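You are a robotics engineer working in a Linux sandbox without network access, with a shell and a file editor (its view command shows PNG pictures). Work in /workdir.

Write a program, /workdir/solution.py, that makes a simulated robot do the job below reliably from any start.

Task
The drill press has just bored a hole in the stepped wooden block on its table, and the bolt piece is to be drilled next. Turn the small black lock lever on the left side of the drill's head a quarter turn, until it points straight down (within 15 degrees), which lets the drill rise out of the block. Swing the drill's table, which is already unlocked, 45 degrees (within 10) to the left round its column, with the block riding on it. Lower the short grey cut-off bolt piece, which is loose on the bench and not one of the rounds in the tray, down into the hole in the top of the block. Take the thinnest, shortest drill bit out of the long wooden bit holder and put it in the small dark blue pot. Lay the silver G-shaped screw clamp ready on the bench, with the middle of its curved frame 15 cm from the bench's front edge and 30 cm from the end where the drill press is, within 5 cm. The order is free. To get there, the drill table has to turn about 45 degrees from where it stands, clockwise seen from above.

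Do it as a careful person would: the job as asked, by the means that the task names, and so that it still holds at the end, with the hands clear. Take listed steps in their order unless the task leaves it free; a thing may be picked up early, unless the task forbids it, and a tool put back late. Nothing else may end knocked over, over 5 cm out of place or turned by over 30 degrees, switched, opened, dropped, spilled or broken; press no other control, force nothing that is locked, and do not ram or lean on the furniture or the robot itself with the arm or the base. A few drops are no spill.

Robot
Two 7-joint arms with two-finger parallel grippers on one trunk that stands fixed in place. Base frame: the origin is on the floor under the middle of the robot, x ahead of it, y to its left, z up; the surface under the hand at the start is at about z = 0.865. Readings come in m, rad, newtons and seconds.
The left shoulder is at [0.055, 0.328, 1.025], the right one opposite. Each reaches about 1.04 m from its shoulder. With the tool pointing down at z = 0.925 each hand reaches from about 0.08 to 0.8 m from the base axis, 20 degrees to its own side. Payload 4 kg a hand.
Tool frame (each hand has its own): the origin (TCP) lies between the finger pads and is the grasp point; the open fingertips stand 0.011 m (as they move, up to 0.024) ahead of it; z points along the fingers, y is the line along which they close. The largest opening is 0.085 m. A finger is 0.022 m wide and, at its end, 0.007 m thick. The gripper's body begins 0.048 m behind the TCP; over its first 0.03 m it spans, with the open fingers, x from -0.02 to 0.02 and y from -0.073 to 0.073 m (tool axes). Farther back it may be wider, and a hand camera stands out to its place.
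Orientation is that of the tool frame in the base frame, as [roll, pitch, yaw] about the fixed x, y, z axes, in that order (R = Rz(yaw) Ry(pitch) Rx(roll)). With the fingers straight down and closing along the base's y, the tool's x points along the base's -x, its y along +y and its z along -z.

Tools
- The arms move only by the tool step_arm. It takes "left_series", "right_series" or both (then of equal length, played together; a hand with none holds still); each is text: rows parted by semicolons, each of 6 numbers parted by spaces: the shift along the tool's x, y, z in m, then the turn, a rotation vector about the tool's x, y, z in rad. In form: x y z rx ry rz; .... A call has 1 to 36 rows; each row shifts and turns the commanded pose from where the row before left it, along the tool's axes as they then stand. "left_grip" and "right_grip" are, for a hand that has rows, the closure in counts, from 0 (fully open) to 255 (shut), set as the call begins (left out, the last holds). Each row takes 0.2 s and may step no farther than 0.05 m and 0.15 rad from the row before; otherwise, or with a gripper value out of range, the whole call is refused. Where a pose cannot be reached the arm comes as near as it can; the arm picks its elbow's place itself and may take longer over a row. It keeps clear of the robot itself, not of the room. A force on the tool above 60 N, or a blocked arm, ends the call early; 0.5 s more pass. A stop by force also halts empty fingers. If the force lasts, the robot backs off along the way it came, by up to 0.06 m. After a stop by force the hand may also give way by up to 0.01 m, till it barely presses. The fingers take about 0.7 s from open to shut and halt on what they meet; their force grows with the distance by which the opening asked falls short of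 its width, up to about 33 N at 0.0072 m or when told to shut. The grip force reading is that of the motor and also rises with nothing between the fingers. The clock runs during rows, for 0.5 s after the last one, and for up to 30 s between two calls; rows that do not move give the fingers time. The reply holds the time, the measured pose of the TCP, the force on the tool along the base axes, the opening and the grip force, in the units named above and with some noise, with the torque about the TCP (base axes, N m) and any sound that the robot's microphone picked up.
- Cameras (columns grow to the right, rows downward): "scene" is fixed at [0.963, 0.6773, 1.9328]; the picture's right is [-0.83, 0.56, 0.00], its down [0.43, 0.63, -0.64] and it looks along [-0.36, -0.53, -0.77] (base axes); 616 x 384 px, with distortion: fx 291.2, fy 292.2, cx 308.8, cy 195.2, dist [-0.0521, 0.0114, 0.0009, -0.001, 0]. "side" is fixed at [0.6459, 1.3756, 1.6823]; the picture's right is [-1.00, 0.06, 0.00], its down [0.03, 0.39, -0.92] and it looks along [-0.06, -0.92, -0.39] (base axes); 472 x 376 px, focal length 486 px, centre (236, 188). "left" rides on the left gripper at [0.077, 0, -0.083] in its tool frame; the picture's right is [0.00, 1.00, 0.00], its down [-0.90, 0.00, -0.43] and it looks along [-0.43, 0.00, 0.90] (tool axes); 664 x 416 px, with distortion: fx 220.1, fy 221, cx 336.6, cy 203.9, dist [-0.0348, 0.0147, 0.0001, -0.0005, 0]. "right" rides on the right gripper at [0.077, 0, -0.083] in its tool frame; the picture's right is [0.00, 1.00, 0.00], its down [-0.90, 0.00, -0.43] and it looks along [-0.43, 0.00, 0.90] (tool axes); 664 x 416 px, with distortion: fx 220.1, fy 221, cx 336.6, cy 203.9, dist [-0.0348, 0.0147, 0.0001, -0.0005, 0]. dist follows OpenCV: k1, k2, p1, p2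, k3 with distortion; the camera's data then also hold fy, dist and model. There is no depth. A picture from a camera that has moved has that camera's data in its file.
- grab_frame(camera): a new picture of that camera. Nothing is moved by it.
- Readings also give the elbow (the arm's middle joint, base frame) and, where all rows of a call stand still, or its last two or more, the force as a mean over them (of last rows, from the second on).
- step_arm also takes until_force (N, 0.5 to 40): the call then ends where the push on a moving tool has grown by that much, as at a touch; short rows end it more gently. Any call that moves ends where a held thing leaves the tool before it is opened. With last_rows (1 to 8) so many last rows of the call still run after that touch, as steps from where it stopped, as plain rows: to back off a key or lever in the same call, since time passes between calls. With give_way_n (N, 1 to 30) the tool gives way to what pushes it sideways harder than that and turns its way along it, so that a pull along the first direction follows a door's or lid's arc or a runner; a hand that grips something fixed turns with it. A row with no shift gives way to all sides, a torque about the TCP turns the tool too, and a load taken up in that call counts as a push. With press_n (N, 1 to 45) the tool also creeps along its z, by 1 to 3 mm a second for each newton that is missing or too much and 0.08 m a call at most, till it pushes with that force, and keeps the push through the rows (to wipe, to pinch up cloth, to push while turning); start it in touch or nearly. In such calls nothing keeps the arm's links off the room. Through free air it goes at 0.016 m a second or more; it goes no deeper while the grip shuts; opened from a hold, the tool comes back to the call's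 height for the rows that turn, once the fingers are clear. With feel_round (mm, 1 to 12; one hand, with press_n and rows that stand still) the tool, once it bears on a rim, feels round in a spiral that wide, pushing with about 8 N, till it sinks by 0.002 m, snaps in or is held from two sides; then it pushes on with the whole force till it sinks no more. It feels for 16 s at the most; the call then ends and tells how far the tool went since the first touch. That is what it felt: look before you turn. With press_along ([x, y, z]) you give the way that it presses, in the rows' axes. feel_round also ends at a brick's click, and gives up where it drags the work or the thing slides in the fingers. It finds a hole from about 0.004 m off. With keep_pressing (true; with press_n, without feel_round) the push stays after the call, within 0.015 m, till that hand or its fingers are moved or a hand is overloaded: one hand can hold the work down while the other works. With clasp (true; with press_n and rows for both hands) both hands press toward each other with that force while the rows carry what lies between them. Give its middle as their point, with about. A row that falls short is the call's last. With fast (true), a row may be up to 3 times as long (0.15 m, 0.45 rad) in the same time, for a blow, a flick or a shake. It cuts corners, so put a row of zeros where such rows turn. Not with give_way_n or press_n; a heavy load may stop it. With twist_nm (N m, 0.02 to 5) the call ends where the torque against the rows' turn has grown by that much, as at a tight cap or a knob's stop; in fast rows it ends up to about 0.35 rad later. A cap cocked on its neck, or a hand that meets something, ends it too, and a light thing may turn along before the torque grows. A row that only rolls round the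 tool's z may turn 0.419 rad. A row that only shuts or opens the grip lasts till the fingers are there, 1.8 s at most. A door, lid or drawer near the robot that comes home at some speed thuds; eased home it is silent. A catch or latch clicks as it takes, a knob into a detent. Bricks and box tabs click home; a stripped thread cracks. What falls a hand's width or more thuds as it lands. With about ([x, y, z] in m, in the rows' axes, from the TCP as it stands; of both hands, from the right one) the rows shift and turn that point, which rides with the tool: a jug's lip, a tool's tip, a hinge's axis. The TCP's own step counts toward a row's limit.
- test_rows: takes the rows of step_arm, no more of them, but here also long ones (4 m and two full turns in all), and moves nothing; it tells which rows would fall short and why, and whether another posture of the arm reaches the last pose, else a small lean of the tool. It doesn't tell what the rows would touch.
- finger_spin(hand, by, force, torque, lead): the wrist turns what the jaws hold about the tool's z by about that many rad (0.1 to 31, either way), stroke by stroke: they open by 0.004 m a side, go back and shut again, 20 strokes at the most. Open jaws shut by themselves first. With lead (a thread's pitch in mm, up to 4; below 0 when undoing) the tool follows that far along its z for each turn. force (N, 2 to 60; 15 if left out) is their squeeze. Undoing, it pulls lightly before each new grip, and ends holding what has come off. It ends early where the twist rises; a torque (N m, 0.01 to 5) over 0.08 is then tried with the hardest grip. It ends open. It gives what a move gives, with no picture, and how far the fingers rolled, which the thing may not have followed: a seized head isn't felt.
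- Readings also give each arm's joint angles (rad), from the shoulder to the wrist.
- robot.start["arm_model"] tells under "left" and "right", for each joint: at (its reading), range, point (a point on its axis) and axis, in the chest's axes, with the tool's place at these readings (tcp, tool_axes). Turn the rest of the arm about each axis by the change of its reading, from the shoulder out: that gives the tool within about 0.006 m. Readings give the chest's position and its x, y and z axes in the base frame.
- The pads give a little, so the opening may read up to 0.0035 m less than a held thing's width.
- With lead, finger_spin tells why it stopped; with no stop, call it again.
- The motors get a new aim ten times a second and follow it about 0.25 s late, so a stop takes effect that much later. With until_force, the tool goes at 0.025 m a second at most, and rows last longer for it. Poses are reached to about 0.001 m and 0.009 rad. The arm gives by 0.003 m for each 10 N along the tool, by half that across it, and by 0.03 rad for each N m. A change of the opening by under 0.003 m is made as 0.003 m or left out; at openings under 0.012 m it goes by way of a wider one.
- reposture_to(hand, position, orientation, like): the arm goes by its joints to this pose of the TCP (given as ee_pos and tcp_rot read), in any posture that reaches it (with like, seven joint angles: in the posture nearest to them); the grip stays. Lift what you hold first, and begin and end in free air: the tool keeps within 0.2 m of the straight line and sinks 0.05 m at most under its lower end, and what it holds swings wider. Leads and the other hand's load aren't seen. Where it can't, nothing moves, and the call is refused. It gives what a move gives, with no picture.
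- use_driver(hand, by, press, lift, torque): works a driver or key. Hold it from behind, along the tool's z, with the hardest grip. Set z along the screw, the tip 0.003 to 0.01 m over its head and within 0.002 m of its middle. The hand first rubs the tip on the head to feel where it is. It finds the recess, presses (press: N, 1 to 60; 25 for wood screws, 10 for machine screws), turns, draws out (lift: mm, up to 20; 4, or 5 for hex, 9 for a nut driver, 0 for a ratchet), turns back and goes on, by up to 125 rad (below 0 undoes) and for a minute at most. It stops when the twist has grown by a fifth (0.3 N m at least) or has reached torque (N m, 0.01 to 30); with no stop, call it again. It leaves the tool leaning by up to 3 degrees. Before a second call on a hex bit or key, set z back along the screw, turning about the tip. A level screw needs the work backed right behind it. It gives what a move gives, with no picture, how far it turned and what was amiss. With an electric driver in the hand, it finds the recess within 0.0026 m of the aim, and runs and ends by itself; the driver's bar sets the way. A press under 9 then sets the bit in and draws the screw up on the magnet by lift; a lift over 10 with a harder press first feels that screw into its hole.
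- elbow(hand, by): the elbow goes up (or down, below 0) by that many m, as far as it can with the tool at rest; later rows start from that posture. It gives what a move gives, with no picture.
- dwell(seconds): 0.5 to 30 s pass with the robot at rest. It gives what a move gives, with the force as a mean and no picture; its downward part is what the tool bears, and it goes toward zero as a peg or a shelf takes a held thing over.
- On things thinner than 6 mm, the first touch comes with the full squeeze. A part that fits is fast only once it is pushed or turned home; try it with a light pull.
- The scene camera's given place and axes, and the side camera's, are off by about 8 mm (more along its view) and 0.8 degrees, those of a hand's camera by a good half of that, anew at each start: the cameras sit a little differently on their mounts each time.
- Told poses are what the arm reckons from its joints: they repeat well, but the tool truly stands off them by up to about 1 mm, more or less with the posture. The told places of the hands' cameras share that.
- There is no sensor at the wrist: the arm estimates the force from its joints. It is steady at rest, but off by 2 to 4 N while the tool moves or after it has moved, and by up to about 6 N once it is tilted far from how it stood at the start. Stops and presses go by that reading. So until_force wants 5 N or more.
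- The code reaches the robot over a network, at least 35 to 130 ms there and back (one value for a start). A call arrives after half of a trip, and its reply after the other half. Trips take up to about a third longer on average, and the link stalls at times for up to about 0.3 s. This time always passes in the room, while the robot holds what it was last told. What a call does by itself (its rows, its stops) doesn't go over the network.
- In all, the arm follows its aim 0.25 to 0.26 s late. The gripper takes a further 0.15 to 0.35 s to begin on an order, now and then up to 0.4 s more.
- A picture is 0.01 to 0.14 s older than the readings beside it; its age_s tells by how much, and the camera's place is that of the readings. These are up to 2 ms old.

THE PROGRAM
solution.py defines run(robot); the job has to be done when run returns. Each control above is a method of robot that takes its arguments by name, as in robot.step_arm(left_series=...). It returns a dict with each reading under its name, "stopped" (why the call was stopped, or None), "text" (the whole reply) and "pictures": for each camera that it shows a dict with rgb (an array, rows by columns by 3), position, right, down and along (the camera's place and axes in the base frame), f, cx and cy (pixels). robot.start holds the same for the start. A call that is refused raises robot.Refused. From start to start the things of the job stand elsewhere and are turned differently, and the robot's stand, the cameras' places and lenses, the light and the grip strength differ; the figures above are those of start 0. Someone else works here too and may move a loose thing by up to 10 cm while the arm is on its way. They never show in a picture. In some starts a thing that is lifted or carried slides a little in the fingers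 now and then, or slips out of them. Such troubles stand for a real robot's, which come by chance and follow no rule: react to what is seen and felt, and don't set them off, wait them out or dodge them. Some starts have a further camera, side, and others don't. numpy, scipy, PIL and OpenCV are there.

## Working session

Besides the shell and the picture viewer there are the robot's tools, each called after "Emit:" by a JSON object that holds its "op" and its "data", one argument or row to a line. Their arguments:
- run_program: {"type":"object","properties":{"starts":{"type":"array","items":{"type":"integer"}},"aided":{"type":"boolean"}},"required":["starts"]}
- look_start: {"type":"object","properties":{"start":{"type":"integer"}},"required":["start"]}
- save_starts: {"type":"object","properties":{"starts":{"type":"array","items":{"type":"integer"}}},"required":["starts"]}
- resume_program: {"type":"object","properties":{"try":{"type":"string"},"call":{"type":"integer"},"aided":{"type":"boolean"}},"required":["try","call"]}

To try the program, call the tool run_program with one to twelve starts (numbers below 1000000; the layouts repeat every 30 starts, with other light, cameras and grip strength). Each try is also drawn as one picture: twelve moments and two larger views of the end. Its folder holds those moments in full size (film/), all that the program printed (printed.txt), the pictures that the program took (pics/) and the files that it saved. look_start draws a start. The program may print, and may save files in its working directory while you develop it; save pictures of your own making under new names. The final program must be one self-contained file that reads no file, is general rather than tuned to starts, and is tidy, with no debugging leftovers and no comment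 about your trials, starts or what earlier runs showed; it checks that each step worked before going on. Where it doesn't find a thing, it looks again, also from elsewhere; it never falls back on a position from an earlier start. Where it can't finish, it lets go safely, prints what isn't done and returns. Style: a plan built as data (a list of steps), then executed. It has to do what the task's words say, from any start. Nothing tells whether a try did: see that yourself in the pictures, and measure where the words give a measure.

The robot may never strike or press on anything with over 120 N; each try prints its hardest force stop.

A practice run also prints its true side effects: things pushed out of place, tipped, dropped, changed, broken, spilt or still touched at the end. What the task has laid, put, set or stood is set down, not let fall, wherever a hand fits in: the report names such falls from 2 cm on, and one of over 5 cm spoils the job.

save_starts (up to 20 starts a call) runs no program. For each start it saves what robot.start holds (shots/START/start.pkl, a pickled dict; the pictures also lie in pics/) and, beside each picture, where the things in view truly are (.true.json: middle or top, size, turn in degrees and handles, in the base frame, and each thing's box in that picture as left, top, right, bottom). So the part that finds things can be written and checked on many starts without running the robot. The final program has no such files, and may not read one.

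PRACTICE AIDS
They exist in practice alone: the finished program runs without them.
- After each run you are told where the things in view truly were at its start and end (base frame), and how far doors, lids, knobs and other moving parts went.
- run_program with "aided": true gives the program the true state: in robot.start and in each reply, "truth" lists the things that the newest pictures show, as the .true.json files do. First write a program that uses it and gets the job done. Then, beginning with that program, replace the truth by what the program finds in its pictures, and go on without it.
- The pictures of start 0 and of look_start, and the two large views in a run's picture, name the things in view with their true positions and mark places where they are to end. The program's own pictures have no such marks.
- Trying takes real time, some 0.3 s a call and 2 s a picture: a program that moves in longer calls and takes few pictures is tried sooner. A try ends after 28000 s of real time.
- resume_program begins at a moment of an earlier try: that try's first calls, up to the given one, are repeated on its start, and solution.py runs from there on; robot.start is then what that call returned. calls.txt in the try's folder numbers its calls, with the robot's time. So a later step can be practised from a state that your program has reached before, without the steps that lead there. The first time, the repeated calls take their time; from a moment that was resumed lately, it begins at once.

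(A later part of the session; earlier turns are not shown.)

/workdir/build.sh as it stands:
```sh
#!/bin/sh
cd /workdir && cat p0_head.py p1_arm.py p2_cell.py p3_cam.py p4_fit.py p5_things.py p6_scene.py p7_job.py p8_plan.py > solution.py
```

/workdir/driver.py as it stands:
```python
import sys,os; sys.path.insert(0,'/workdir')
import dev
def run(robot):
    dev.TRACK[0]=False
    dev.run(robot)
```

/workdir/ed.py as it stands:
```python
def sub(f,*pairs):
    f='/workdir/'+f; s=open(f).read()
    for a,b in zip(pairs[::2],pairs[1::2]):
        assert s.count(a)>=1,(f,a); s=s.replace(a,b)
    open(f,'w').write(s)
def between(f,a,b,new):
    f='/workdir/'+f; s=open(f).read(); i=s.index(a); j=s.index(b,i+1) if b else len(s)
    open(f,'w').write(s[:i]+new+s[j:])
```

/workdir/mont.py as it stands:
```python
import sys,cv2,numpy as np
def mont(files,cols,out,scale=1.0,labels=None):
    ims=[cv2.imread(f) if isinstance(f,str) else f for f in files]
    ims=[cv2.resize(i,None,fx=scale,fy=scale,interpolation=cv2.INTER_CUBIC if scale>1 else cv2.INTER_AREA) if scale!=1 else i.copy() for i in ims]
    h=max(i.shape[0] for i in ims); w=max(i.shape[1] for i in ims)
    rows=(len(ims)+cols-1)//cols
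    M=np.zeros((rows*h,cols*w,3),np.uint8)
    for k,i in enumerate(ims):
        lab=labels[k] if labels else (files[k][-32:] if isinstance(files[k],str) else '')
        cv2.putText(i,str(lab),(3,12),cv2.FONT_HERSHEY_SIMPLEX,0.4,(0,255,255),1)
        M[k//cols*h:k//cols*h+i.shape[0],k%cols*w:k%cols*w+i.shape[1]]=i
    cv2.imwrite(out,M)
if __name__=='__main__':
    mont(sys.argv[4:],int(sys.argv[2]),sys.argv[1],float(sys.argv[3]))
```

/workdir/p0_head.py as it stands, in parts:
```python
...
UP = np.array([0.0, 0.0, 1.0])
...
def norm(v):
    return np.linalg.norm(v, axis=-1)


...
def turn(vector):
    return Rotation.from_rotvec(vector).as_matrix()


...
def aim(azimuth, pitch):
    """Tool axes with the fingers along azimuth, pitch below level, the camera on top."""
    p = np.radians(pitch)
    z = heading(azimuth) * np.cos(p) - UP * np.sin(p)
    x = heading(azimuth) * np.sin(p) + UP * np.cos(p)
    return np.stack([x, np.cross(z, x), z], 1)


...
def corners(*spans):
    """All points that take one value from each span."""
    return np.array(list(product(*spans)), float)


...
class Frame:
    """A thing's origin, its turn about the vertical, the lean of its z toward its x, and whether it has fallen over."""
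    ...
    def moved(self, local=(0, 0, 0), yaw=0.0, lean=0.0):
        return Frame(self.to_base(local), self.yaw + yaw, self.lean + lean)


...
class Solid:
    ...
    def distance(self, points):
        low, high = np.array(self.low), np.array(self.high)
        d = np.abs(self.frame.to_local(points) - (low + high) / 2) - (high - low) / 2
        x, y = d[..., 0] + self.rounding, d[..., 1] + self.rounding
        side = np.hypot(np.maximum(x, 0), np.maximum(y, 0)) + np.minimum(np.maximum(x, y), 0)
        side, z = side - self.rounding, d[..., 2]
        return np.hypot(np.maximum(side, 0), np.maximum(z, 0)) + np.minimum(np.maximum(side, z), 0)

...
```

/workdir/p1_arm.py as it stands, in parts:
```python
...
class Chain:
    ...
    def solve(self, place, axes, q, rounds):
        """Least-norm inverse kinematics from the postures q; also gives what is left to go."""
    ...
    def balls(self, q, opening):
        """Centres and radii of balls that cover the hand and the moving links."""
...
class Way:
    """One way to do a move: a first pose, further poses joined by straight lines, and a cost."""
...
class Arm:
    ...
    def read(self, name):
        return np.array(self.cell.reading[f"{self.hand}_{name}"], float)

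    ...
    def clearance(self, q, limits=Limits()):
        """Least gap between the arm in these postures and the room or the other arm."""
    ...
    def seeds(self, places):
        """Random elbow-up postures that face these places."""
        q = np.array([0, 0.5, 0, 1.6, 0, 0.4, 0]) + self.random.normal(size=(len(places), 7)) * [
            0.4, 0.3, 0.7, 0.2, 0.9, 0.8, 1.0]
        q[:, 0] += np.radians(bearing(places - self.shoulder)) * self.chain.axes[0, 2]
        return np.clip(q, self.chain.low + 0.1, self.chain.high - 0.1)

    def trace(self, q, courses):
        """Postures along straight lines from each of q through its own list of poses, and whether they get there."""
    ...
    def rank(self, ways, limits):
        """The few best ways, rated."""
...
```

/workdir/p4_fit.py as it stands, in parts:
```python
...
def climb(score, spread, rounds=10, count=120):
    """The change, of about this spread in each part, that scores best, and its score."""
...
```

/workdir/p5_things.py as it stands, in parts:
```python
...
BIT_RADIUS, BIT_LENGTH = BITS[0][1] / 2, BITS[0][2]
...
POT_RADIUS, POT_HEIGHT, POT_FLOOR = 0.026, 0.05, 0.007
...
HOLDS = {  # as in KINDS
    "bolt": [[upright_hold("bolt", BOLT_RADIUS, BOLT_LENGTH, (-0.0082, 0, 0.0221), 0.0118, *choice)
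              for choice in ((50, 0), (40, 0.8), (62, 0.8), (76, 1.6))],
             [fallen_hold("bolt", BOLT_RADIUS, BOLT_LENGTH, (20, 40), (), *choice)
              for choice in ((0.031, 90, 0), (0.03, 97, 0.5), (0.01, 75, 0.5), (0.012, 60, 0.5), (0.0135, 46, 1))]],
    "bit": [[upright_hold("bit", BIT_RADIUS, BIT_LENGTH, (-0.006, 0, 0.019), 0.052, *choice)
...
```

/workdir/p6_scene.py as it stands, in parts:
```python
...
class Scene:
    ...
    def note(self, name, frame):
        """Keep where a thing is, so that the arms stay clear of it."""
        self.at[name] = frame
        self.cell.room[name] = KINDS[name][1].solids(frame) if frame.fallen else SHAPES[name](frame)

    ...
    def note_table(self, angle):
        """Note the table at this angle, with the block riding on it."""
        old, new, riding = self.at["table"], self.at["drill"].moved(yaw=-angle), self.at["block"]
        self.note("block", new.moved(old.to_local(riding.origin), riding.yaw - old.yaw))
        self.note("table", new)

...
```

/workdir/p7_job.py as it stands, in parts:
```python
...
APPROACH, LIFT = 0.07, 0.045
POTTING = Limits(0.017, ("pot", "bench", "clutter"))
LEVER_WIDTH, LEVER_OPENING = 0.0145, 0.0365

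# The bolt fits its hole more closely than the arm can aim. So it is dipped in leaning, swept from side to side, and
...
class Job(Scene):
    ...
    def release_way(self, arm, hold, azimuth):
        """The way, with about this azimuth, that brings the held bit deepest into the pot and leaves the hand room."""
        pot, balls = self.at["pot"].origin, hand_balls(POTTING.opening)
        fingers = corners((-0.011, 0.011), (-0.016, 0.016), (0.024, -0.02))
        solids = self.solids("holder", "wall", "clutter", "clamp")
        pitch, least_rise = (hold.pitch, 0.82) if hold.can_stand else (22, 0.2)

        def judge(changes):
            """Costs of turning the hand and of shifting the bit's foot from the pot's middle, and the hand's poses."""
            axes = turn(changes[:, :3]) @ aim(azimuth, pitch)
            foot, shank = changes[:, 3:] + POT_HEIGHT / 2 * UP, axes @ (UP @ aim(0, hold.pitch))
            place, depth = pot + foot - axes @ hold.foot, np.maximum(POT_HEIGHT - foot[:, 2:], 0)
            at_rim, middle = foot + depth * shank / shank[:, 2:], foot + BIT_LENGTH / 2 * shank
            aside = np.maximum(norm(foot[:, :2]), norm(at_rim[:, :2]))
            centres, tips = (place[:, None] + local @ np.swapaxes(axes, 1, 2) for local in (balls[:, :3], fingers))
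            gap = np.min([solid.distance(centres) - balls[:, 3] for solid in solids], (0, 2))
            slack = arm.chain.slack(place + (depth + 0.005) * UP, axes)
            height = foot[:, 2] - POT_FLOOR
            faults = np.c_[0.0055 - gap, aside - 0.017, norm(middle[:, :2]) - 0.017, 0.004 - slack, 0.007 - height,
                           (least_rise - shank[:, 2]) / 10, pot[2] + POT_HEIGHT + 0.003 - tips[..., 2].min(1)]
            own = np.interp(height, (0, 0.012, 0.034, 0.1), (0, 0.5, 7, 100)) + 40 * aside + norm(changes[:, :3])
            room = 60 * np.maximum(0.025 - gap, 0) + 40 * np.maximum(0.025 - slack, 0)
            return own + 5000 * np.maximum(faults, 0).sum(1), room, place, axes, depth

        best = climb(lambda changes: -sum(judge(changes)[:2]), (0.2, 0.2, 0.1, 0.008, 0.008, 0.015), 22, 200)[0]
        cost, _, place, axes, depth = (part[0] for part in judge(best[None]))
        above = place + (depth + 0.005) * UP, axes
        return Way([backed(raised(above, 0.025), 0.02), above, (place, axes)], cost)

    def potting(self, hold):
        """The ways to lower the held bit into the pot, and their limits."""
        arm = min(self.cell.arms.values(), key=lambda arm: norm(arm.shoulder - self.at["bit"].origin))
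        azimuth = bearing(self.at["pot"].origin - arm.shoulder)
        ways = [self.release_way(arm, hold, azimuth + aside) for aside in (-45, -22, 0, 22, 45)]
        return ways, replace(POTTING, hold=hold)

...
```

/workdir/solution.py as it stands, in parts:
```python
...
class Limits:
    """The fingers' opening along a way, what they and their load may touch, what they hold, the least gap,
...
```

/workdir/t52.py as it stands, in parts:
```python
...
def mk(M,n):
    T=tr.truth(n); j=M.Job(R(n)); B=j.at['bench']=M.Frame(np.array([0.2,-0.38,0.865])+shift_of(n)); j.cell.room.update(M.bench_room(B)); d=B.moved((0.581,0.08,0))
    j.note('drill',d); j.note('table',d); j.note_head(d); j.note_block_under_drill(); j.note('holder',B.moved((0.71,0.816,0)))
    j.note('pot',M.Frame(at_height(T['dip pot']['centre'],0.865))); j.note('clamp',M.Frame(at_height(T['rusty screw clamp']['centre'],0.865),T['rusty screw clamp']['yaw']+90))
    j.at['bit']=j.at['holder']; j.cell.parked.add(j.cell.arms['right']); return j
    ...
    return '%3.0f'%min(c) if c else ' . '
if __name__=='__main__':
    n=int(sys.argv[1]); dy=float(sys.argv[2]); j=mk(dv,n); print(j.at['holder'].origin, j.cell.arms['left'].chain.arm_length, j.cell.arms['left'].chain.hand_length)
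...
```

```bash
cd /workdir && cat > t62.py <<'EOF'
import t52,dv,tr,sys
from dv import *
def why(j,a,w,l):
    n=60; pl,ax=w.poses[0]; q,left=a.chain.solve(np.tile(pl,(n,1)),np.tile(ax,(n,1,1)),a.seeds(np.tile(pl,(n,1))),25); q=q[left<0.001]
    if not len(q): return 'no IK'
    path,good=a.trace(q,[w.poses[1:]]*len(q))
    if not good.any(): return 'no trace %d'%len(q)
    path=path[good]; k=a.clearance(path,l).min(1).argmax(); room=dict(j.cell.room); out={}
    for nme in room:
        j.cell.room={nme:room[nme]}; g=a.clearance(path[k],l); g2=a.clearance(path[k],replace(l,hold=None))
        if g.min()<0.012: out[nme]=((g*1000).round().tolist(),round(g2.min()*1000))
    j.cell.room=room; return out
if __name__=='__main__':
    j=t52.mk(dv,3); j.note('bit',Frame(np.array([0.732,0.379,0.865]),2.,fallen=True)); j.note_table(45); a=j.cell.arms['left']
    for h in HOLDS['bit'][1]:
        ws,l=j.potting(h)
        for w in ws[2:]:
            ax=w.poses[0][1]; print(h.pitch,'z',ax[:,2].round(2),'x',ax[:,0].round(2),why(j,a,w,replace(l,alone=True)))
EOF
python3 t62.py
```

```text
-36 z [ 0.96  0.03 -0.27] x [0.27 0.01 0.96] {'clutter': ([56.0, 41.0, 26.0, 6.0], 6), 'tools': ([47.0, 32.0, 16.0, -3.0], -3), 'holder': ([-11.0, -2.0, 6.0, 6.0], -11)}
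-36 z [ 0.96  0.05 -0.27] x [0.27 0.01 0.96] {'clutter': ([56.0, 41.0, 26.0, 6.0], 6), 'tools': ([47.0, 32.0, 17.0, -3.0], -3), 'holder': ([-13.0, -4.0, 6.0, 6.0], -13)}
-36 z [ 0.96  0.07 -0.27] x [0.27 0.02 0.96] {'clutter': ([56.0, 41.0, 26.0, 6.0], 6), 'tools': ([47.0, 32.0, 16.0, -4.0], -4), 'holder': ([-13.0, -4.0, 6.0, 6.0], -13)}
-44 z [ 0.96  0.05 -0.27] x [0.27 0.01 0.96] {'clutter': ([52.0, 37.0, 22.0, 6.0], 6), 'tools': ([43.0, 28.0, 13.0, -3.0], -3), 'holder': ([-11.0, -2.0, 6.0, 6.0], -11)}
-44 z [ 0.96  0.05 -0.27] x [0.27 0.01 0.96] {'clutter': ([52.0, 37.0, 22.0, 6.0], 6), 'tools': ([44.0, 28.0, 13.0, -3.0], -3), 'holder': ([-12.0, -3.0, 6.0, 6.0], -12)}
-44 z [ 0.95  0.14 -0.27] x [0.26 0.06 0.96] {'clutter': ([52.0, 37.0, 22.0, 6.0], 6), 'tools': ([46.0, 30.0, 15.0, -2.0], -2), 'holder': ([-12.0, -2.0, 6.0, 6.0], -12)}
-52 z [ 0.96  0.06 -0.27] x [0.27 0.02 0.96] {'clutter': ([48.0, 33.0, 18.0, 6.0], 6), 'tools': ([39.0, 24.0, 9.0, -4.0], -4), 'holder': ([-10.0, -1.0, 6.0, 6.0], -10)}
-52 z [ 0.96  0.07 -0.27] x [0.27 0.02 0.96] {'clutter': ([48.0, 33.0, 18.0, 6.0], 6), 'tools': ([39.0, 24.0, 9.0, -4.0], -4), 'holder': ([-12.0, -3.0, 6.0, 6.0], -12)}
-52 z [ 0.96  0.11 -0.27] x [0.27 0.03 0.96] {'clutter': ([48.0, 33.0, 18.0, 6.0], 6), 'tools': ([39.0, 24.0, 9.0, -4.0], -4), 'holder': ([-13.0, -4.0, 6.0, 6.0], -13)}
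```

```bash
cd /workdir && cat > t63.py <<'EOF'
"""can the bit be potted with each hold, in each layout?"""
import os; os.environ['OMP_NUM_THREADS']=os.environ['OPENBLAS_NUM_THREADS']='1'
import t52,dv,tr,sys
from dv import *
from multiprocessing import Pool
def one(n):
    j=t52.mk(dv,n); j.note_table(45); H=j.at['holder']; out='%2d pot %s'%(n,((j.at['pot'].origin-H.origin)[:2]*1000).round()); t=time.process_time()
    for k in (0,1):
        j.at['bit']=H.moved((-0.1*k,0,0)); out+=' |'
        a=min(j.cell.arms.values(),key=lambda a:norm(a.shoulder-j.at['bit'].origin))
        for h in HOLDS['bit'][k]:
            w,l=j.potting(h); r=a.rank(w,replace(l,alone=True))
            if r:
                pl,ax=r[0][1].poses[-1]; c=pl+ax@(h.foot+0.0305*UP@aim(0,h.pitch))-j.at['pot'].origin
                out+=' %s%5.1f/%2.0f'%(a.hand[0],r[0][0],c[2]*1000-33)
            else: out+='     -    '
    return out+' %.0fs'%(time.process_time()-t)
if __name__=='__main__':
    with Pool(2) as p:
        for o in p.imap(one,list(map(int,sys.argv[1:])) or range(30)): print(o,flush=True)
EOF
nproc; time python3 t63.py
```

```text
2
 0 pot [ -59. -388.] | l  0.9/12 l  1.1/12 l  1.0/11 | l  7.5/21 l  8.6/21 l 11.6/21 3s
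 1 pot [ -93. -446.] | l  0.9/11 l  0.8/12 l  1.0/11 | l  7.4/21 l  8.5/21 l 11.6/21 3s
 2 pot [  93. -355.] | l  1.3/11 l  1.2/11 l  1.4/11 | l  7.8/21 l  9.0/21 l 12.1/21 3s
 3 pot [ 105. -308.] | l  3.2/11 l  3.3/13     -     |     -         -         -     3s
 4 pot [  70. -352.] | l  2.8/12 l  2.7/11 l  2.7/10 |     -         -         -     3s
 5 pot [-76. -77.] | l  0.9/12 l  1.0/12 l  0.9/11 | l  7.4/21 l  8.6/21 l 11.6/21 3s
 6 pot [ 124. -352.] | l  1.4/11 l  1.2/11 l  1.3/11 | l  7.7/21 l  8.8/21 l 11.7/21 3s
 7 pot [  88. -305.] | l  3.4/13 l  3.3/13 l  3.2/11 |     -         -         -     3s
 8 pot [ -89. -462.] | l  0.9/12 l  1.1/12 l  1.0/11 | l  7.4/21 l  8.6/21 l 11.6/21 3s
 9 pot [ 112. -370.] | l  1.3/11 l  1.0/11 l  1.2/11 | l  7.6/21 l  8.7/21 l 11.7/21 3s
10 pot [ 146. -335.] | l  1.5/10 l  1.2/11 l  1.2/12 | l  7.9/21     -     l 13.3/22 3s
11 pot [ -94. -351.] | l  0.9/12 l  1.1/12 l  1.0/11 | l  7.5/21 l  8.6/21 l 11.6/21 3s
12 pot [-232. -296.] | l  1.1/12 l  0.9/12 l  1.0/11 | l  7.5/21 l  8.6/21 l 11.7/21 3s
13 pot [ -94. -476.] | l  0.9/12 l  1.1/12 l  1.0/11 | l  7.5/21 l  8.6/21 l 11.6/21 3s
14 pot [ -96. -246.] | l  0.8/12 l  0.9/12 l  0.9/11 | l  7.4/21 l  8.6/21 l 11.6/21 3s
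15 pot [ 107. -377.] | l  1.4/11 l  1.1/11 l  1.2/11 | l  7.7/21 l  8.8/21 l 11.8/21 3s
16 pot [-196. -306.] | l  1.1/12 l  0.9/12 l  1.0/11 | l  7.5/21 l  8.7/21 l 11.7/21 3s
17 pot [-182. -310.] | l  0.8/12 l  0.8/12 l  0.9/11 | l  7.4/21 l  8.6/21 l 11.6/21 3s
18 pot [-263. -314.] | l  1.1/12 l  0.9/12 l  1.0/11 | l  7.5/21 l  8.6/21 l 11.6/21 3s
19 pot [-187. -325.] | l  1.0/12 l  0.9/12 l  1.0/11 | l  7.4/21 l  8.6/21 l 11.6/21 3s
20 pot [ -77. -486.] | l  0.9/12 l  1.1/12 l  1.0/11 | l  7.5/21 l  8.6/21 l 11.6/21 3s
21 pot [ -82. -515.] | l  1.1/12 l  1.2/12 l  1.2/11 | l  7.5/21 l  8.6/21 l 11.6/21 3s
22 pot [ -85. -186.] | l  0.9/12 l  1.0/12 l  0.9/11 | l  7.4/21 l  8.6/21 l 11.6/21 3s
23 pot [  92. -209.] | l 10.7/38 l  9.8/38 l 11.7/38 | l 94.6/80     -         -     3s
24 pot [ -88. -392.] | l  0.9/12 l  1.0/12 l  0.9/11 | l  7.4/21 l  8.6/21 l 11.6/21 3s
25 pot [  93. -366.] | l  2.7/13 l  3.0/13 l  3.1/16 | l  8.8/21 l  9.2/21 l 12.1/21 3s
26 pot [ 100. -217.] | l  9.5/38 l  9.6/37 l 15.6/41 |     -     l101.4/150     -     3s
27 pot [ -76. -186.] | l  0.8/12 l  0.8/12 l  0.9/11 | l  7.4/21 l  8.6/21 l 11.6/21 3s
28 pot [ -99. -200.] | l  1.0/12 l  1.0/12 l  1.0/11 | l  7.5/21 l  8.6/21 l 11.6/21 3s
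29 pot [ -62. -505.] | l  1.4/11 l  1.1/11 l  1.2/11 | l  7.6/21 l  8.9/21 l 11.8/21 3s
real	0m47.869s
user	1m30.967s
sys	0m1.020s
```

```bash
cd /workdir && python3 - <<'EOF'
import re
s=open('p7_job.py').read()
a=s.index('        def judge(changes):'); b=s.index('    def potting(self, hold):')
s=s[:a]+'''        def judge(changes):
            """Costs of turning the hand and of shifting the bit's foot from the pot's middle, and the hand's poses."""
            axes = turn(changes[:, :3]) @ aim(azimuth, pitch)
            foot, shank = changes[:, 3:] + POT_HEIGHT / 2 * UP, axes @ (UP @ aim(0, hold.pitch))
            inside, depth = pot + foot - axes @ hold.foot, np.maximum(POT_HEIGHT - foot[:, 2:], 0)
            above = inside + (depth + 0.005) * UP
            places = np.stack([above + 0.025 * UP - 0.008 * axes[..., 2], above, inside])
            at_rim, middle = foot + depth * shank / shank[:, 2:], foot + BIT_LENGTH / 2 * shank
            aside = np.maximum(norm(foot[:, :2]), norm(at_rim[:, :2]))
            centres = places[::2, :, None] + balls[:, :3] @ np.swapaxes(axes, 1, 2)
            gap = np.min([solid.distance(centres) - balls[:, 3] for solid in solids], (0, 1, 3))
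            slack, height = arm.chain.slack(above, axes), foot[:, 2] - POT_FLOOR
            tips, wrist = ((inside[:, 2:] + axes[:, 2] @ local.T).min(1) - pot[2] for local in (fingers, to_wrist))
            faults = np.c_[0.0055 - gap, aside - 0.017, norm(middle[:, :2]) - 0.017, 0.004 - slack, 0.007 - height,
                           (least_rise - shank[:, 2]) / 10, POT_HEIGHT + 0.003 - tips, 0.15 - wrist]
            own = np.interp(height, (0, 0.012, 0.034, 0.1), (0, 0.5, 7, 100)) + 40 * aside + norm(changes[:, :3])
            room = 60 * np.maximum(0.025 - gap, 0) + 40 * np.maximum(0.025 - slack, 0)
            return own + 5000 * np.maximum(faults, 0).sum(1), room, np.swapaxes(places, 0, 1), axes

        best = climb(lambda changes: -sum(judge(changes)[:2]), (0.2, 0.2, 0.1, 0.008, 0.008, 0.015), 22, 200)[0]
        cost, _, places, axes = (part[0] for part in judge(best[None]))
        return Way([(place, axes) for place in places], cost)

'''+s[b:]
s=s.replace('''        fingers = corners((-0.011, 0.011), (-0.016, 0.016), (0.024, -0.02))
''','''        fingers = corners((-0.011, 0.011), (-0.016, 0.016), (0.024, -0.02))
        to_wrist = np.array([[0, 0, -arm.chain.hand_length]])
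''')
open('p7_job.py','w').write(s)
EOF
time python3 t63.py
```

```text
 0 pot [ -59. -388.] | l  0.9/12 l  1.1/12 l  1.0/11 | l  7.5/21 l  8.6/21 l 11.6/21 5s
 1 pot [ -93. -446.] | l  0.9/11 l  0.8/12 l  1.0/11 | l  7.4/21 l  8.5/21 l 11.6/21 5s
 2 pot [  93. -355.] | l  1.3/11 l  1.2/11 l  1.4/11 | l  7.5/21 l  8.6/21 l 11.5/21 5s
 3 pot [ 105. -308.] | l  3.2/11 l  2.9/10 l  2.9/10 | l  9.0/22 l 10.8/22 l 16.4/22 5s
 4 pot [  70. -352.] | l  2.8/12 l  2.7/11 l  2.7/10 | l  8.0/21 l  9.2/21 l 12.3/21 5s
 5 pot [-76. -77.] | l  0.9/12 l  1.1/12 l  0.9/11 | l  7.4/21 l  8.6/21 l 11.6/21 5s
 6 pot [ 124. -352.] | l  1.4/11 l  1.2/11 l  1.3/11 | l  7.7/21 l  8.8/21 l 11.7/21 6s
 7 pot [  88. -305.] | l  3.4/13 l  3.3/13 l  3.1/11 | l 23.6/29 l 26.6/27     -     5s
 8 pot [ -89. -462.] | l  0.9/12 l  1.1/12 l  1.0/11 | l  7.5/21 l  8.6/21 l 11.6/21 5s
 9 pot [ 112. -370.] | l  1.3/11 l  1.0/11 l  1.1/11 | l  7.7/21 l  8.7/21 l 11.7/21 5s
10 pot [ 146. -335.] | l  1.4/10 l  1.2/11 l  1.2/12 | l  7.8/21 l  9.4/21 l 12.5/21 5s
11 pot [ -94. -351.] | l  0.9/12 l  1.1/12 l  1.0/11 | l  7.5/21 l  8.6/21 l 11.6/21 5s
12 pot [-232. -296.] | l  1.1/12 l  0.9/12 l  1.0/11 | l  7.5/21 l  8.6/21 l 11.7/21 5s
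13 pot [ -94. -476.] | l  0.9/12 l  1.2/12 l  1.0/11 | l  7.5/21 l  8.6/21 l 11.6/21 5s
14 pot [ -96. -246.] | l  0.8/12 l  0.9/12 l  0.9/11 | l  7.4/21 l  8.6/21 l 11.6/21 5s
15 pot [ 107. -377.] | l  1.4/11 l  1.1/11 l  1.2/11 | l  7.7/21 l  8.7/21 l 11.7/21 5s
16 pot [-196. -306.] | l  1.1/12 l  0.9/12 l  1.0/11 | l  7.5/21 l  8.7/21 l 11.7/21 5s
17 pot [-182. -310.] | l  0.8/12 l  0.8/12 l  0.9/11 | l  7.4/21 l  8.6/21 l 11.6/21 5s
18 pot [-263. -314.] | l  1.1/12 l  0.9/12 l  1.0/11 | l  7.5/21 l  8.6/21 l 11.6/21 5s
19 pot [-187. -325.] | l  1.0/12 l  0.9/12 l  1.0/11 | l  7.4/21 l  8.6/21 l 11.6/21 5s
20 pot [ -77. -486.] | l  0.9/12 l  1.1/12 l  1.0/11 | l  7.5/21 l  8.6/21 l 11.6/21 5s
21 pot [ -82. -515.] | l  1.1/12 l  1.2/12 l  1.2/11 | l  7.5/21 l  8.7/21 l 11.7/21 5s
22 pot [ -85. -186.] | l  0.9/12 l  1.0/12 l  0.9/11 | l  7.4/21 l  8.6/21 l 11.6/21 5s
23 pot [  92. -209.] | l 10.7/38 l  9.8/38 l 11.7/38 |     -         -         -     5s
24 pot [ -88. -392.] | l  0.9/12 l  1.0/12 l  0.9/11 | l  7.4/21 l  8.6/21 l 11.6/21 5s
25 pot [  93. -366.] | l  2.6/13 l  2.4/10 l  2.1/11 | l  7.9/21 l  9.1/21 l 12.0/21 5s
26 pot [ 100. -217.] | l  9.5/38 l  9.6/37 l 15.6/41 |     -         -         -     5s
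27 pot [ -76. -186.] | l  0.8/12 l  0.8/12 l  0.9/11 | l  7.4/21 l  8.6/21 l 11.6/21 5s
28 pot [ -99. -200.] | l  1.0/12 l  1.0/12 l  1.0/11 | l  7.5/21 l  8.6/21 l 11.6/21 5s
29 pot [ -62. -505.] | l  1.4/11 l  1.1/11 l  1.2/11 | l  7.6/21 l  8.8/21 l 11.8/21 5s
real	1m20.098s
user	2m28.509s
sys	0m2.404s
```

```bash
cd /workdir && python3 - <<'EOF'
from ed import sub
sub('p7_job.py','''        to_wrist = np.array([[0, 0, -arm.chain.hand_length]])
''','')
sub('p7_job.py','''            slack, height = arm.chain.slack(above, axes), foot[:, 2] - POT_FLOOR
            tips, wrist = ((inside[:, 2:] + axes[:, 2] @ local.T).min(1) - pot[2] for local in (fingers, to_wrist))
''','''            slack, height = arm.chain.slack(places, axes).min(0), foot[:, 2] - POT_FLOOR
            tips = (inside[:, 2:] + axes[:, 2] @ fingers.T).min(1) - pot[2]
            wrist = inside[:, 2] - arm.chain.hand_length * axes[:, 2, 2] - pot[2]
''')
sub('p7_job.py','POT_HEIGHT + 0.003 - tips, 0.15 - wrist]','POT_HEIGHT + 0.003 - tips, LOWEST_WRIST - wrist]')
sub('p7_job.py','''POTTING = Limits(0.017, ("pot", "bench", "clutter"))
''','''POTTING = Limits(0.017, ("pot", "bench", "clutter"))
LOWEST_WRIST = 0.15  # over the bench, for the forearm to clear the tools that lie on it
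''')
EOF
python3 t63.py 3 4 7 10 23 26; cp driver.py solution.py; echo '[{"bit":[["holder",-0.14,-0.04,0.02]],"only":["find","put","get"]},{"bit":[["holder",-0.14,-0.04,0.02]],"only":["find","put","get"]},{"bit":[["holder",-0.14,-0.04,0.02]],"only":["find","put","get"]}]' > drops.json
```

```text
 3 pot [ 105. -308.] | l  3.2/11 l  2.9/10 l  2.9/10 | l  9.0/22 l 10.8/22 l 16.4/22 5s
 4 pot [  70. -352.] | l  2.8/12 l  2.7/11 l  2.7/10 | l  8.0/21 l  9.2/21 l 12.3/21 6s
 7 pot [  88. -305.] | l  3.4/13 l  3.3/13 l  3.1/11 | l 23.6/29 l 26.6/27     -     5s
10 pot [ 146. -335.] | l  1.4/10 l  1.2/11 l  1.2/12 | l  7.8/21 l  9.4/21 l 12.5/21 5s
23 pot [  92. -209.] | l 10.7/38 l  9.9/38 l 11.7/38 |     -         -         -     5s
26 pot [ 100. -217.] | l  9.5/38 l  9.6/37 l 15.6/41 |     -         -         -     5s
```

Emit:
{"op": "run_program", "data": {
  "starts": [3,7,4],
  "aided": true
}}

```text
start 3: the program ran to its end; ended at 620 s after 335 calls; force stops 0; side effects: none; picture: runs/078_start3/film.png
truly, at the start (base frame, m): quill lock lever middle [0.61, -0.303, 1.272], turned to 90.0 degrees (shut 0.0, open 90.0); drill table middle [0.676, -0.347, 0.978], turned to 0.0 degrees (shut 0.0, open 60.0); cut-off bolt piece middle [0.431, -0.237, 0.878], turned -132.0 degrees; holding block bore top [0.652, -0.361, 1.009], turned -90.0 degrees; 3 mm drill bit middle [0.91, 0.386, 0.903], turned 30.0 degrees; dip pot middle [1.015, 0.078, 0.89], turned 41.0 degrees; rusty screw clamp middle [0.552, 0.095, 0.877], turned -90.0 degrees; workbench top [0.65, 0.49, 0.865], turned -90.0 degrees; start button middle [0.589, -0.347, 1.289], slid to -0.0 (shut 0.0, open 0.004); chuck sleeve middle [0.652, -0.361, 1.155], turned to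 0.0 degrees (shut -290.0, open 700.0); 9.5 mm drill bit middle [0.652, -0.361, 1.089], turned -90.0 degrees; chuck collar middle [0.652, -0.361, 1.179], turned to -0.0 degrees (shut 0.0, open 360.0); speed dial middle [0.582, -0.367, 1.319], turned to -0.0 degrees (shut 0.0, open 220.0); vice screw middle [0.57, 0.319, 0.908], turned to -0.0 degrees (shut -4200.0, open 3540.0); split holding block middle [0.652, -0.355, 1.01], turned -90.0 degrees; quill middle [0.652, -0.361, 1.256], slid to -0.0 (shut -0.036, open 0.014)
truly, at the end (base frame, m): quill lock lever middle [0.61, -0.303, 1.272], turned to 90.0 degrees (shut 0.0, open 90.0); drill table middle [0.676, -0.347, 0.978], turned to 0.0 degrees (shut 0.0, open 60.0); holding block bore top [0.652, -0.361, 1.009], turned -90.0 degrees; dip pot middle [1.015, 0.078, 0.89], turned 41.0 degrees; rusty screw clamp middle [0.552, 0.095, 0.877], turned -90.0 degrees; workbench top [0.65, 0.49, 0.865], turned -90.0 degrees; pine offcut middle [0.55, 0.64, 0.875], turned -78.0 degrees; pine packer middle [0.64, 0.63, 0.881], turned -98.0 degrees; speed dial middle [0.582, -0.367, 1.319], turned to -0.0 degrees (shut 0.0, open 220.0); start button middle [0.589, -0.347, 1.289], slid to -0.0 (shut 0.0, open 0.004); feed handle middle [0.692, -0.443, 1.298], turned to -0.0 degrees (shut -122.0, open 48.0); chuck collar middle [0.652, -0.361, 1.179], turned to -0.0 degrees (shut 0.0, open 360.0); chuck sleeve middle [0.652, -0.361, 1.155], turned to 0.0 degrees (shut -290.0, open 700.0); quill middle [0.652, -0.361, 1.256], slid to -0.0 (shut -0.036, open 0.014); 9.5 mm drill bit middle [0.652, -0.361, 1.089], turned -90.0 degrees; hammer middle [0.59, 0.86, 0.881], turned 0.0 degrees
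truly, parts that move: quill lock lever turns from 0 (shut) to 90 (open) degrees: 90 at the start, 90 to 90 on the way, 90 at the end; drill table turns from 0 (shut) to 60 (open) degrees: 0 at the start, 0 to 0 on the way, 0 at the end; start button slides from 0 (shut) to 4 (open) mm: -0 at the start, -0 to -0 on the way, -0 at the end; chuck sleeve turns from -290 (shut) to 700 (open) degrees: 0 at the start, 0 to 0 on the way, 0 at the end; chuck collar turns from 0 (shut) to 360 (open) degrees: -0 at the start, -0 to -0 on the way, -0 at the end; speed dial turns from 0 (shut) to 220 (open) degrees: -0 at the start, -0 to -0 on the way, -0 at the end; vice screw turns from -4200 (shut) to 3540 (open) degrees: -0 at the start, -0 to -0 on the way, -0 at the end; quill slides from -36 (shut) to 14 (open) mm: -0 at the start, -0 to -0 on the way, -0 at the end
put the bit in the pot: the left arm finds no clear way
put the bit in the pot: the bit is not to be seen
put the bit in the pot: the bit is not to be seen
put the bit in the pot: the bit is not to be seen
undone ['put the bit in the pot']

start 7: the program ran to its end; ended at 661 s after 347 calls; force stops 0; side effects: none; picture: runs/078_start7/film.png
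truly, at the start (base frame, m): quill lock lever middle [0.61, -0.303, 1.272], turned to 90.0 degrees (shut 0.0, open 90.0); drill table middle [0.676, -0.347, 0.978], turned to 0.0 degrees (shut 0.0, open 60.0); cut-off bolt piece middle [0.455, 0.069, 0.878], turned 97.0 degrees; holding block bore top [0.652, -0.361, 1.009], turned -90.0 degrees; 3 mm drill bit middle [0.91, 0.386, 0.903], turned 30.0 degrees; dip pot middle [0.998, 0.081, 0.89], turned -57.0 degrees; rusty screw clamp middle [0.552, 0.095, 0.877], turned -90.0 degrees; workbench top [0.65, 0.49, 0.865], turned -90.0 degrees; start button middle [0.589, -0.347, 1.289], slid to -0.0 (shut 0.0, open 0.004); stop button middle [0.592, -0.385, 1.289], slid to -0.0 (shut 0.0, open 0.004); chuck sleeve middle [0.652, -0.361, 1.155], turned to 0.0 degrees (shut -290.0, open 700.0); 9.5 mm drill bit middle [0.652, -0.361, 1.089], turned -90.0 degrees; chuck collar middle [0.652, -0.361, 1.179], turned to -0.0 degrees (shut 0.0, open 360.0); speed dial middle [0.582, -0.367, 1.319], turned to -0.0 degrees (shut 0.0, open 220.0); vice screw middle [0.57, 0.319, 0.908], turned to -0.0 degrees (shut -4200.0, open 3540.0); split holding block middle [0.652, -0.355, 1.01], turned -90.0 degrees
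truly, at the end (base frame, m): quill lock lever middle [0.61, -0.303, 1.272], turned to 90.0 degrees (shut 0.0, open 90.0); drill table middle [0.676, -0.347, 0.978], turned to 0.0 degrees (shut 0.0, open 60.0); cut-off bolt piece middle [0.455, 0.069, 0.878], turned 97.0 degrees; holding block bore top [0.652, -0.361, 1.009], turned -90.0 degrees; dip pot middle [0.998, 0.081, 0.89], turned -57.0 degrees; rusty screw clamp middle [0.552, 0.095, 0.877], turned -90.0 degrees; workbench top [0.65, 0.49, 0.865], turned -90.0 degrees; pine offcut middle [0.55, 0.64, 0.875], turned -78.0 degrees; stop button middle [0.592, -0.385, 1.289], slid to -0.0 (shut 0.0, open 0.004); pine packer middle [0.64, 0.63, 0.881], turned -98.0 degrees; speed dial middle [0.582, -0.367, 1.319], turned to -0.0 degrees (shut 0.0, open 220.0); start button middle [0.589, -0.347, 1.289], slid to -0.0 (shut 0.0, open 0.004); feed handle middle [0.692, -0.443, 1.298], turned to -0.0 degrees (shut -122.0, open 48.0); chuck collar middle [0.652, -0.361, 1.179], turned to -0.0 degrees (shut 0.0, open 360.0); chuck sleeve middle [0.652, -0.361, 1.155], turned to 0.0 degrees (shut -290.0, open 700.0); quill middle [0.652, -0.361, 1.256], slid to -0.0 (shut -0.036, open 0.014)
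truly, parts that move: quill lock lever turns from 0 (shut) to 90 (open) degrees: 90 at the start, 90 to 90 on the way, 90 at the end; drill table turns from 0 (shut) to 60 (open) degrees: 0 at the start, 0 to 0 on the way, 0 at the end; start button slides from 0 (shut) to 4 (open) mm: -0 at the start, -0 to -0 on the way, -0 at the end; stop button slides from 0 (shut) to 4 (open) mm: -0 at the start, -0 to -0 on the way, -0 at the end; chuck sleeve turns from -290 (shut) to 700 (open) degrees: 0 at the start, 0 to 0 on the way, 0 at the end; chuck collar turns from 0 (shut) to 360 (open) degrees: -0 at the start, -0 to -0 on the way, -0 at the end; speed dial turns from 0 (shut) to 220 (open) degrees: -0 at the start, -0 to -0 on the way, -0 at the end; vice screw turns from -4200 (shut) to 3540 (open) degrees: -0 at the start, -0 to -0 on the way, -0 at the end
put the bit in the pot: the left arm finds no clear way
put the bit in the pot: the bit is not to be seen
put the bit in the pot: the bit is not to be seen
put the bit in the pot: the bit is not to be seen
undone ['put the bit in the pot']

start 4: the program ran to its end; ended at 753 s after 366 calls; force stops 0; side effects: none; picture: runs/078_start4/film.png
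truly, at the start (base frame, m): quill lock lever middle [0.61, -0.403, 1.272], turned to 90.0 degrees (shut 0.0, open 90.0); drill table middle [0.676, -0.447, 0.978], turned to 0.0 degrees (shut 0.0, open 60.0); cut-off bolt piece middle [0.495, -0.114, 0.878], turned -68.0 degrees; holding block bore top [0.652, -0.461, 1.009], turned -90.0 degrees; dip pot middle [0.98, -0.066, 0.89], turned 177.0 degrees; rusty screw clamp middle [0.552, -0.005, 0.877], turned -90.0 degrees; workbench top [0.65, 0.39, 0.865], turned -90.0 degrees; start button middle [0.589, -0.447, 1.289], slid to -0.0 (shut 0.0, open 0.004); vice jaw middle [0.57, 0.31, 0.897], slid to -0.0 (shut -0.035, open 0.03); chuck sleeve middle [0.652, -0.461, 1.155], turned to 0.0 degrees (shut -290.0, open 700.0); 9.5 mm drill bit middle [0.652, -0.461, 1.089], turned -90.0 degrees; stop button middle [0.592, -0.485, 1.289], slid to -0.0 (shut 0.0, open 0.004); chuck collar middle [0.652, -0.461, 1.179], turned to -0.0 degrees (shut 0.0, open 360.0); speed dial middle [0.582, -0.467, 1.319], turned to -0.0 degrees (shut 0.0, open 220.0); vice screw middle [0.57, 0.219, 0.908], turned to -0.0 degrees (shut -4200.0, open 3540.0); drill vice middle [0.57, 0.297, 0.893], turned -90.0 degrees
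truly, at the end (base frame, m): quill lock lever middle [0.61, -0.403, 1.272], turned to 90.0 degrees (shut 0.0, open 90.0); drill table middle [0.676, -0.447, 0.978], turned to 0.0 degrees (shut 0.0, open 60.0); cut-off bolt piece middle [0.495, -0.114, 0.878], turned -68.0 degrees; holding block bore top [0.652, -0.461, 1.009], turned -90.0 degrees; dip pot middle [0.98, -0.066, 0.89], turned 177.0 degrees; rusty screw clamp middle [0.552, -0.005, 0.877], turned -90.0 degrees; workbench top [0.65, 0.39, 0.865], turned -90.0 degrees; stop button middle [0.592, -0.485, 1.289], slid to -0.0 (shut 0.0, open 0.004); speed dial middle [0.582, -0.467, 1.319], turned to -0.0 degrees (shut 0.0, open 220.0); start button middle [0.589, -0.447, 1.289], slid to -0.0 (shut 0.0, open 0.004); chuck collar middle [0.652, -0.461, 1.179], turned to -0.0 degrees (shut 0.0, open 360.0); chuck sleeve middle [0.652, -0.461, 1.155], turned to 0.0 degrees (shut -290.0, open 700.0); quill middle [0.652, -0.461, 1.256], slid to -0.0 (shut -0.036, open 0.014); 9.5 mm drill bit middle [0.652, -0.461, 1.089], turned -90.0 degrees; feed handle middle [0.692, -0.543, 1.298], turned to -0.0 degrees (shut -122.0, open 48.0); pine offcut middle [0.55, 0.54, 0.875], turned -78.0 degrees
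truly, parts that move: quill lock lever turns from 0 (shut) to 90 (open) degrees: 90 at the start, 90 to 90 on the way, 90 at the end; drill table turns from 0 (shut) to 60 (open) degrees: 0 at the start, 0 to 0 on the way, 0 at the end; start button slides from 0 (shut) to 4 (open) mm: -0 at the start, -0 to -0 on the way, -0 at the end; vice jaw slides from -35 (shut) to 30 (open) mm: -0 at the start, -0 to -0 on the way, -0 at the end; chuck sleeve turns from -290 (shut) to 700 (open) degrees: 0 at the start, 0 to 0 on the way, 0 at the end; stop button slides from 0 (shut) to 4 (open) mm: -0 at the start, -0 to -0 on the way, -0 at the end; chuck collar turns from 0 (shut) to 360 (open) degrees: -0 at the start, -0 to -0 on the way, -0 at the end; speed dial turns from 0 (shut) to 220 (open) degrees: -0 at the start, -0 to -0 on the way, -0 at the end
put the bit in the pot: the left arm finds no clear way
put the bit in the pot: the bit is not to be seen
put the bit in the pot: the bit is not to be seen
put the bit in the pot: the bit is not to be seen
undone ['put the bit in the pot']
```

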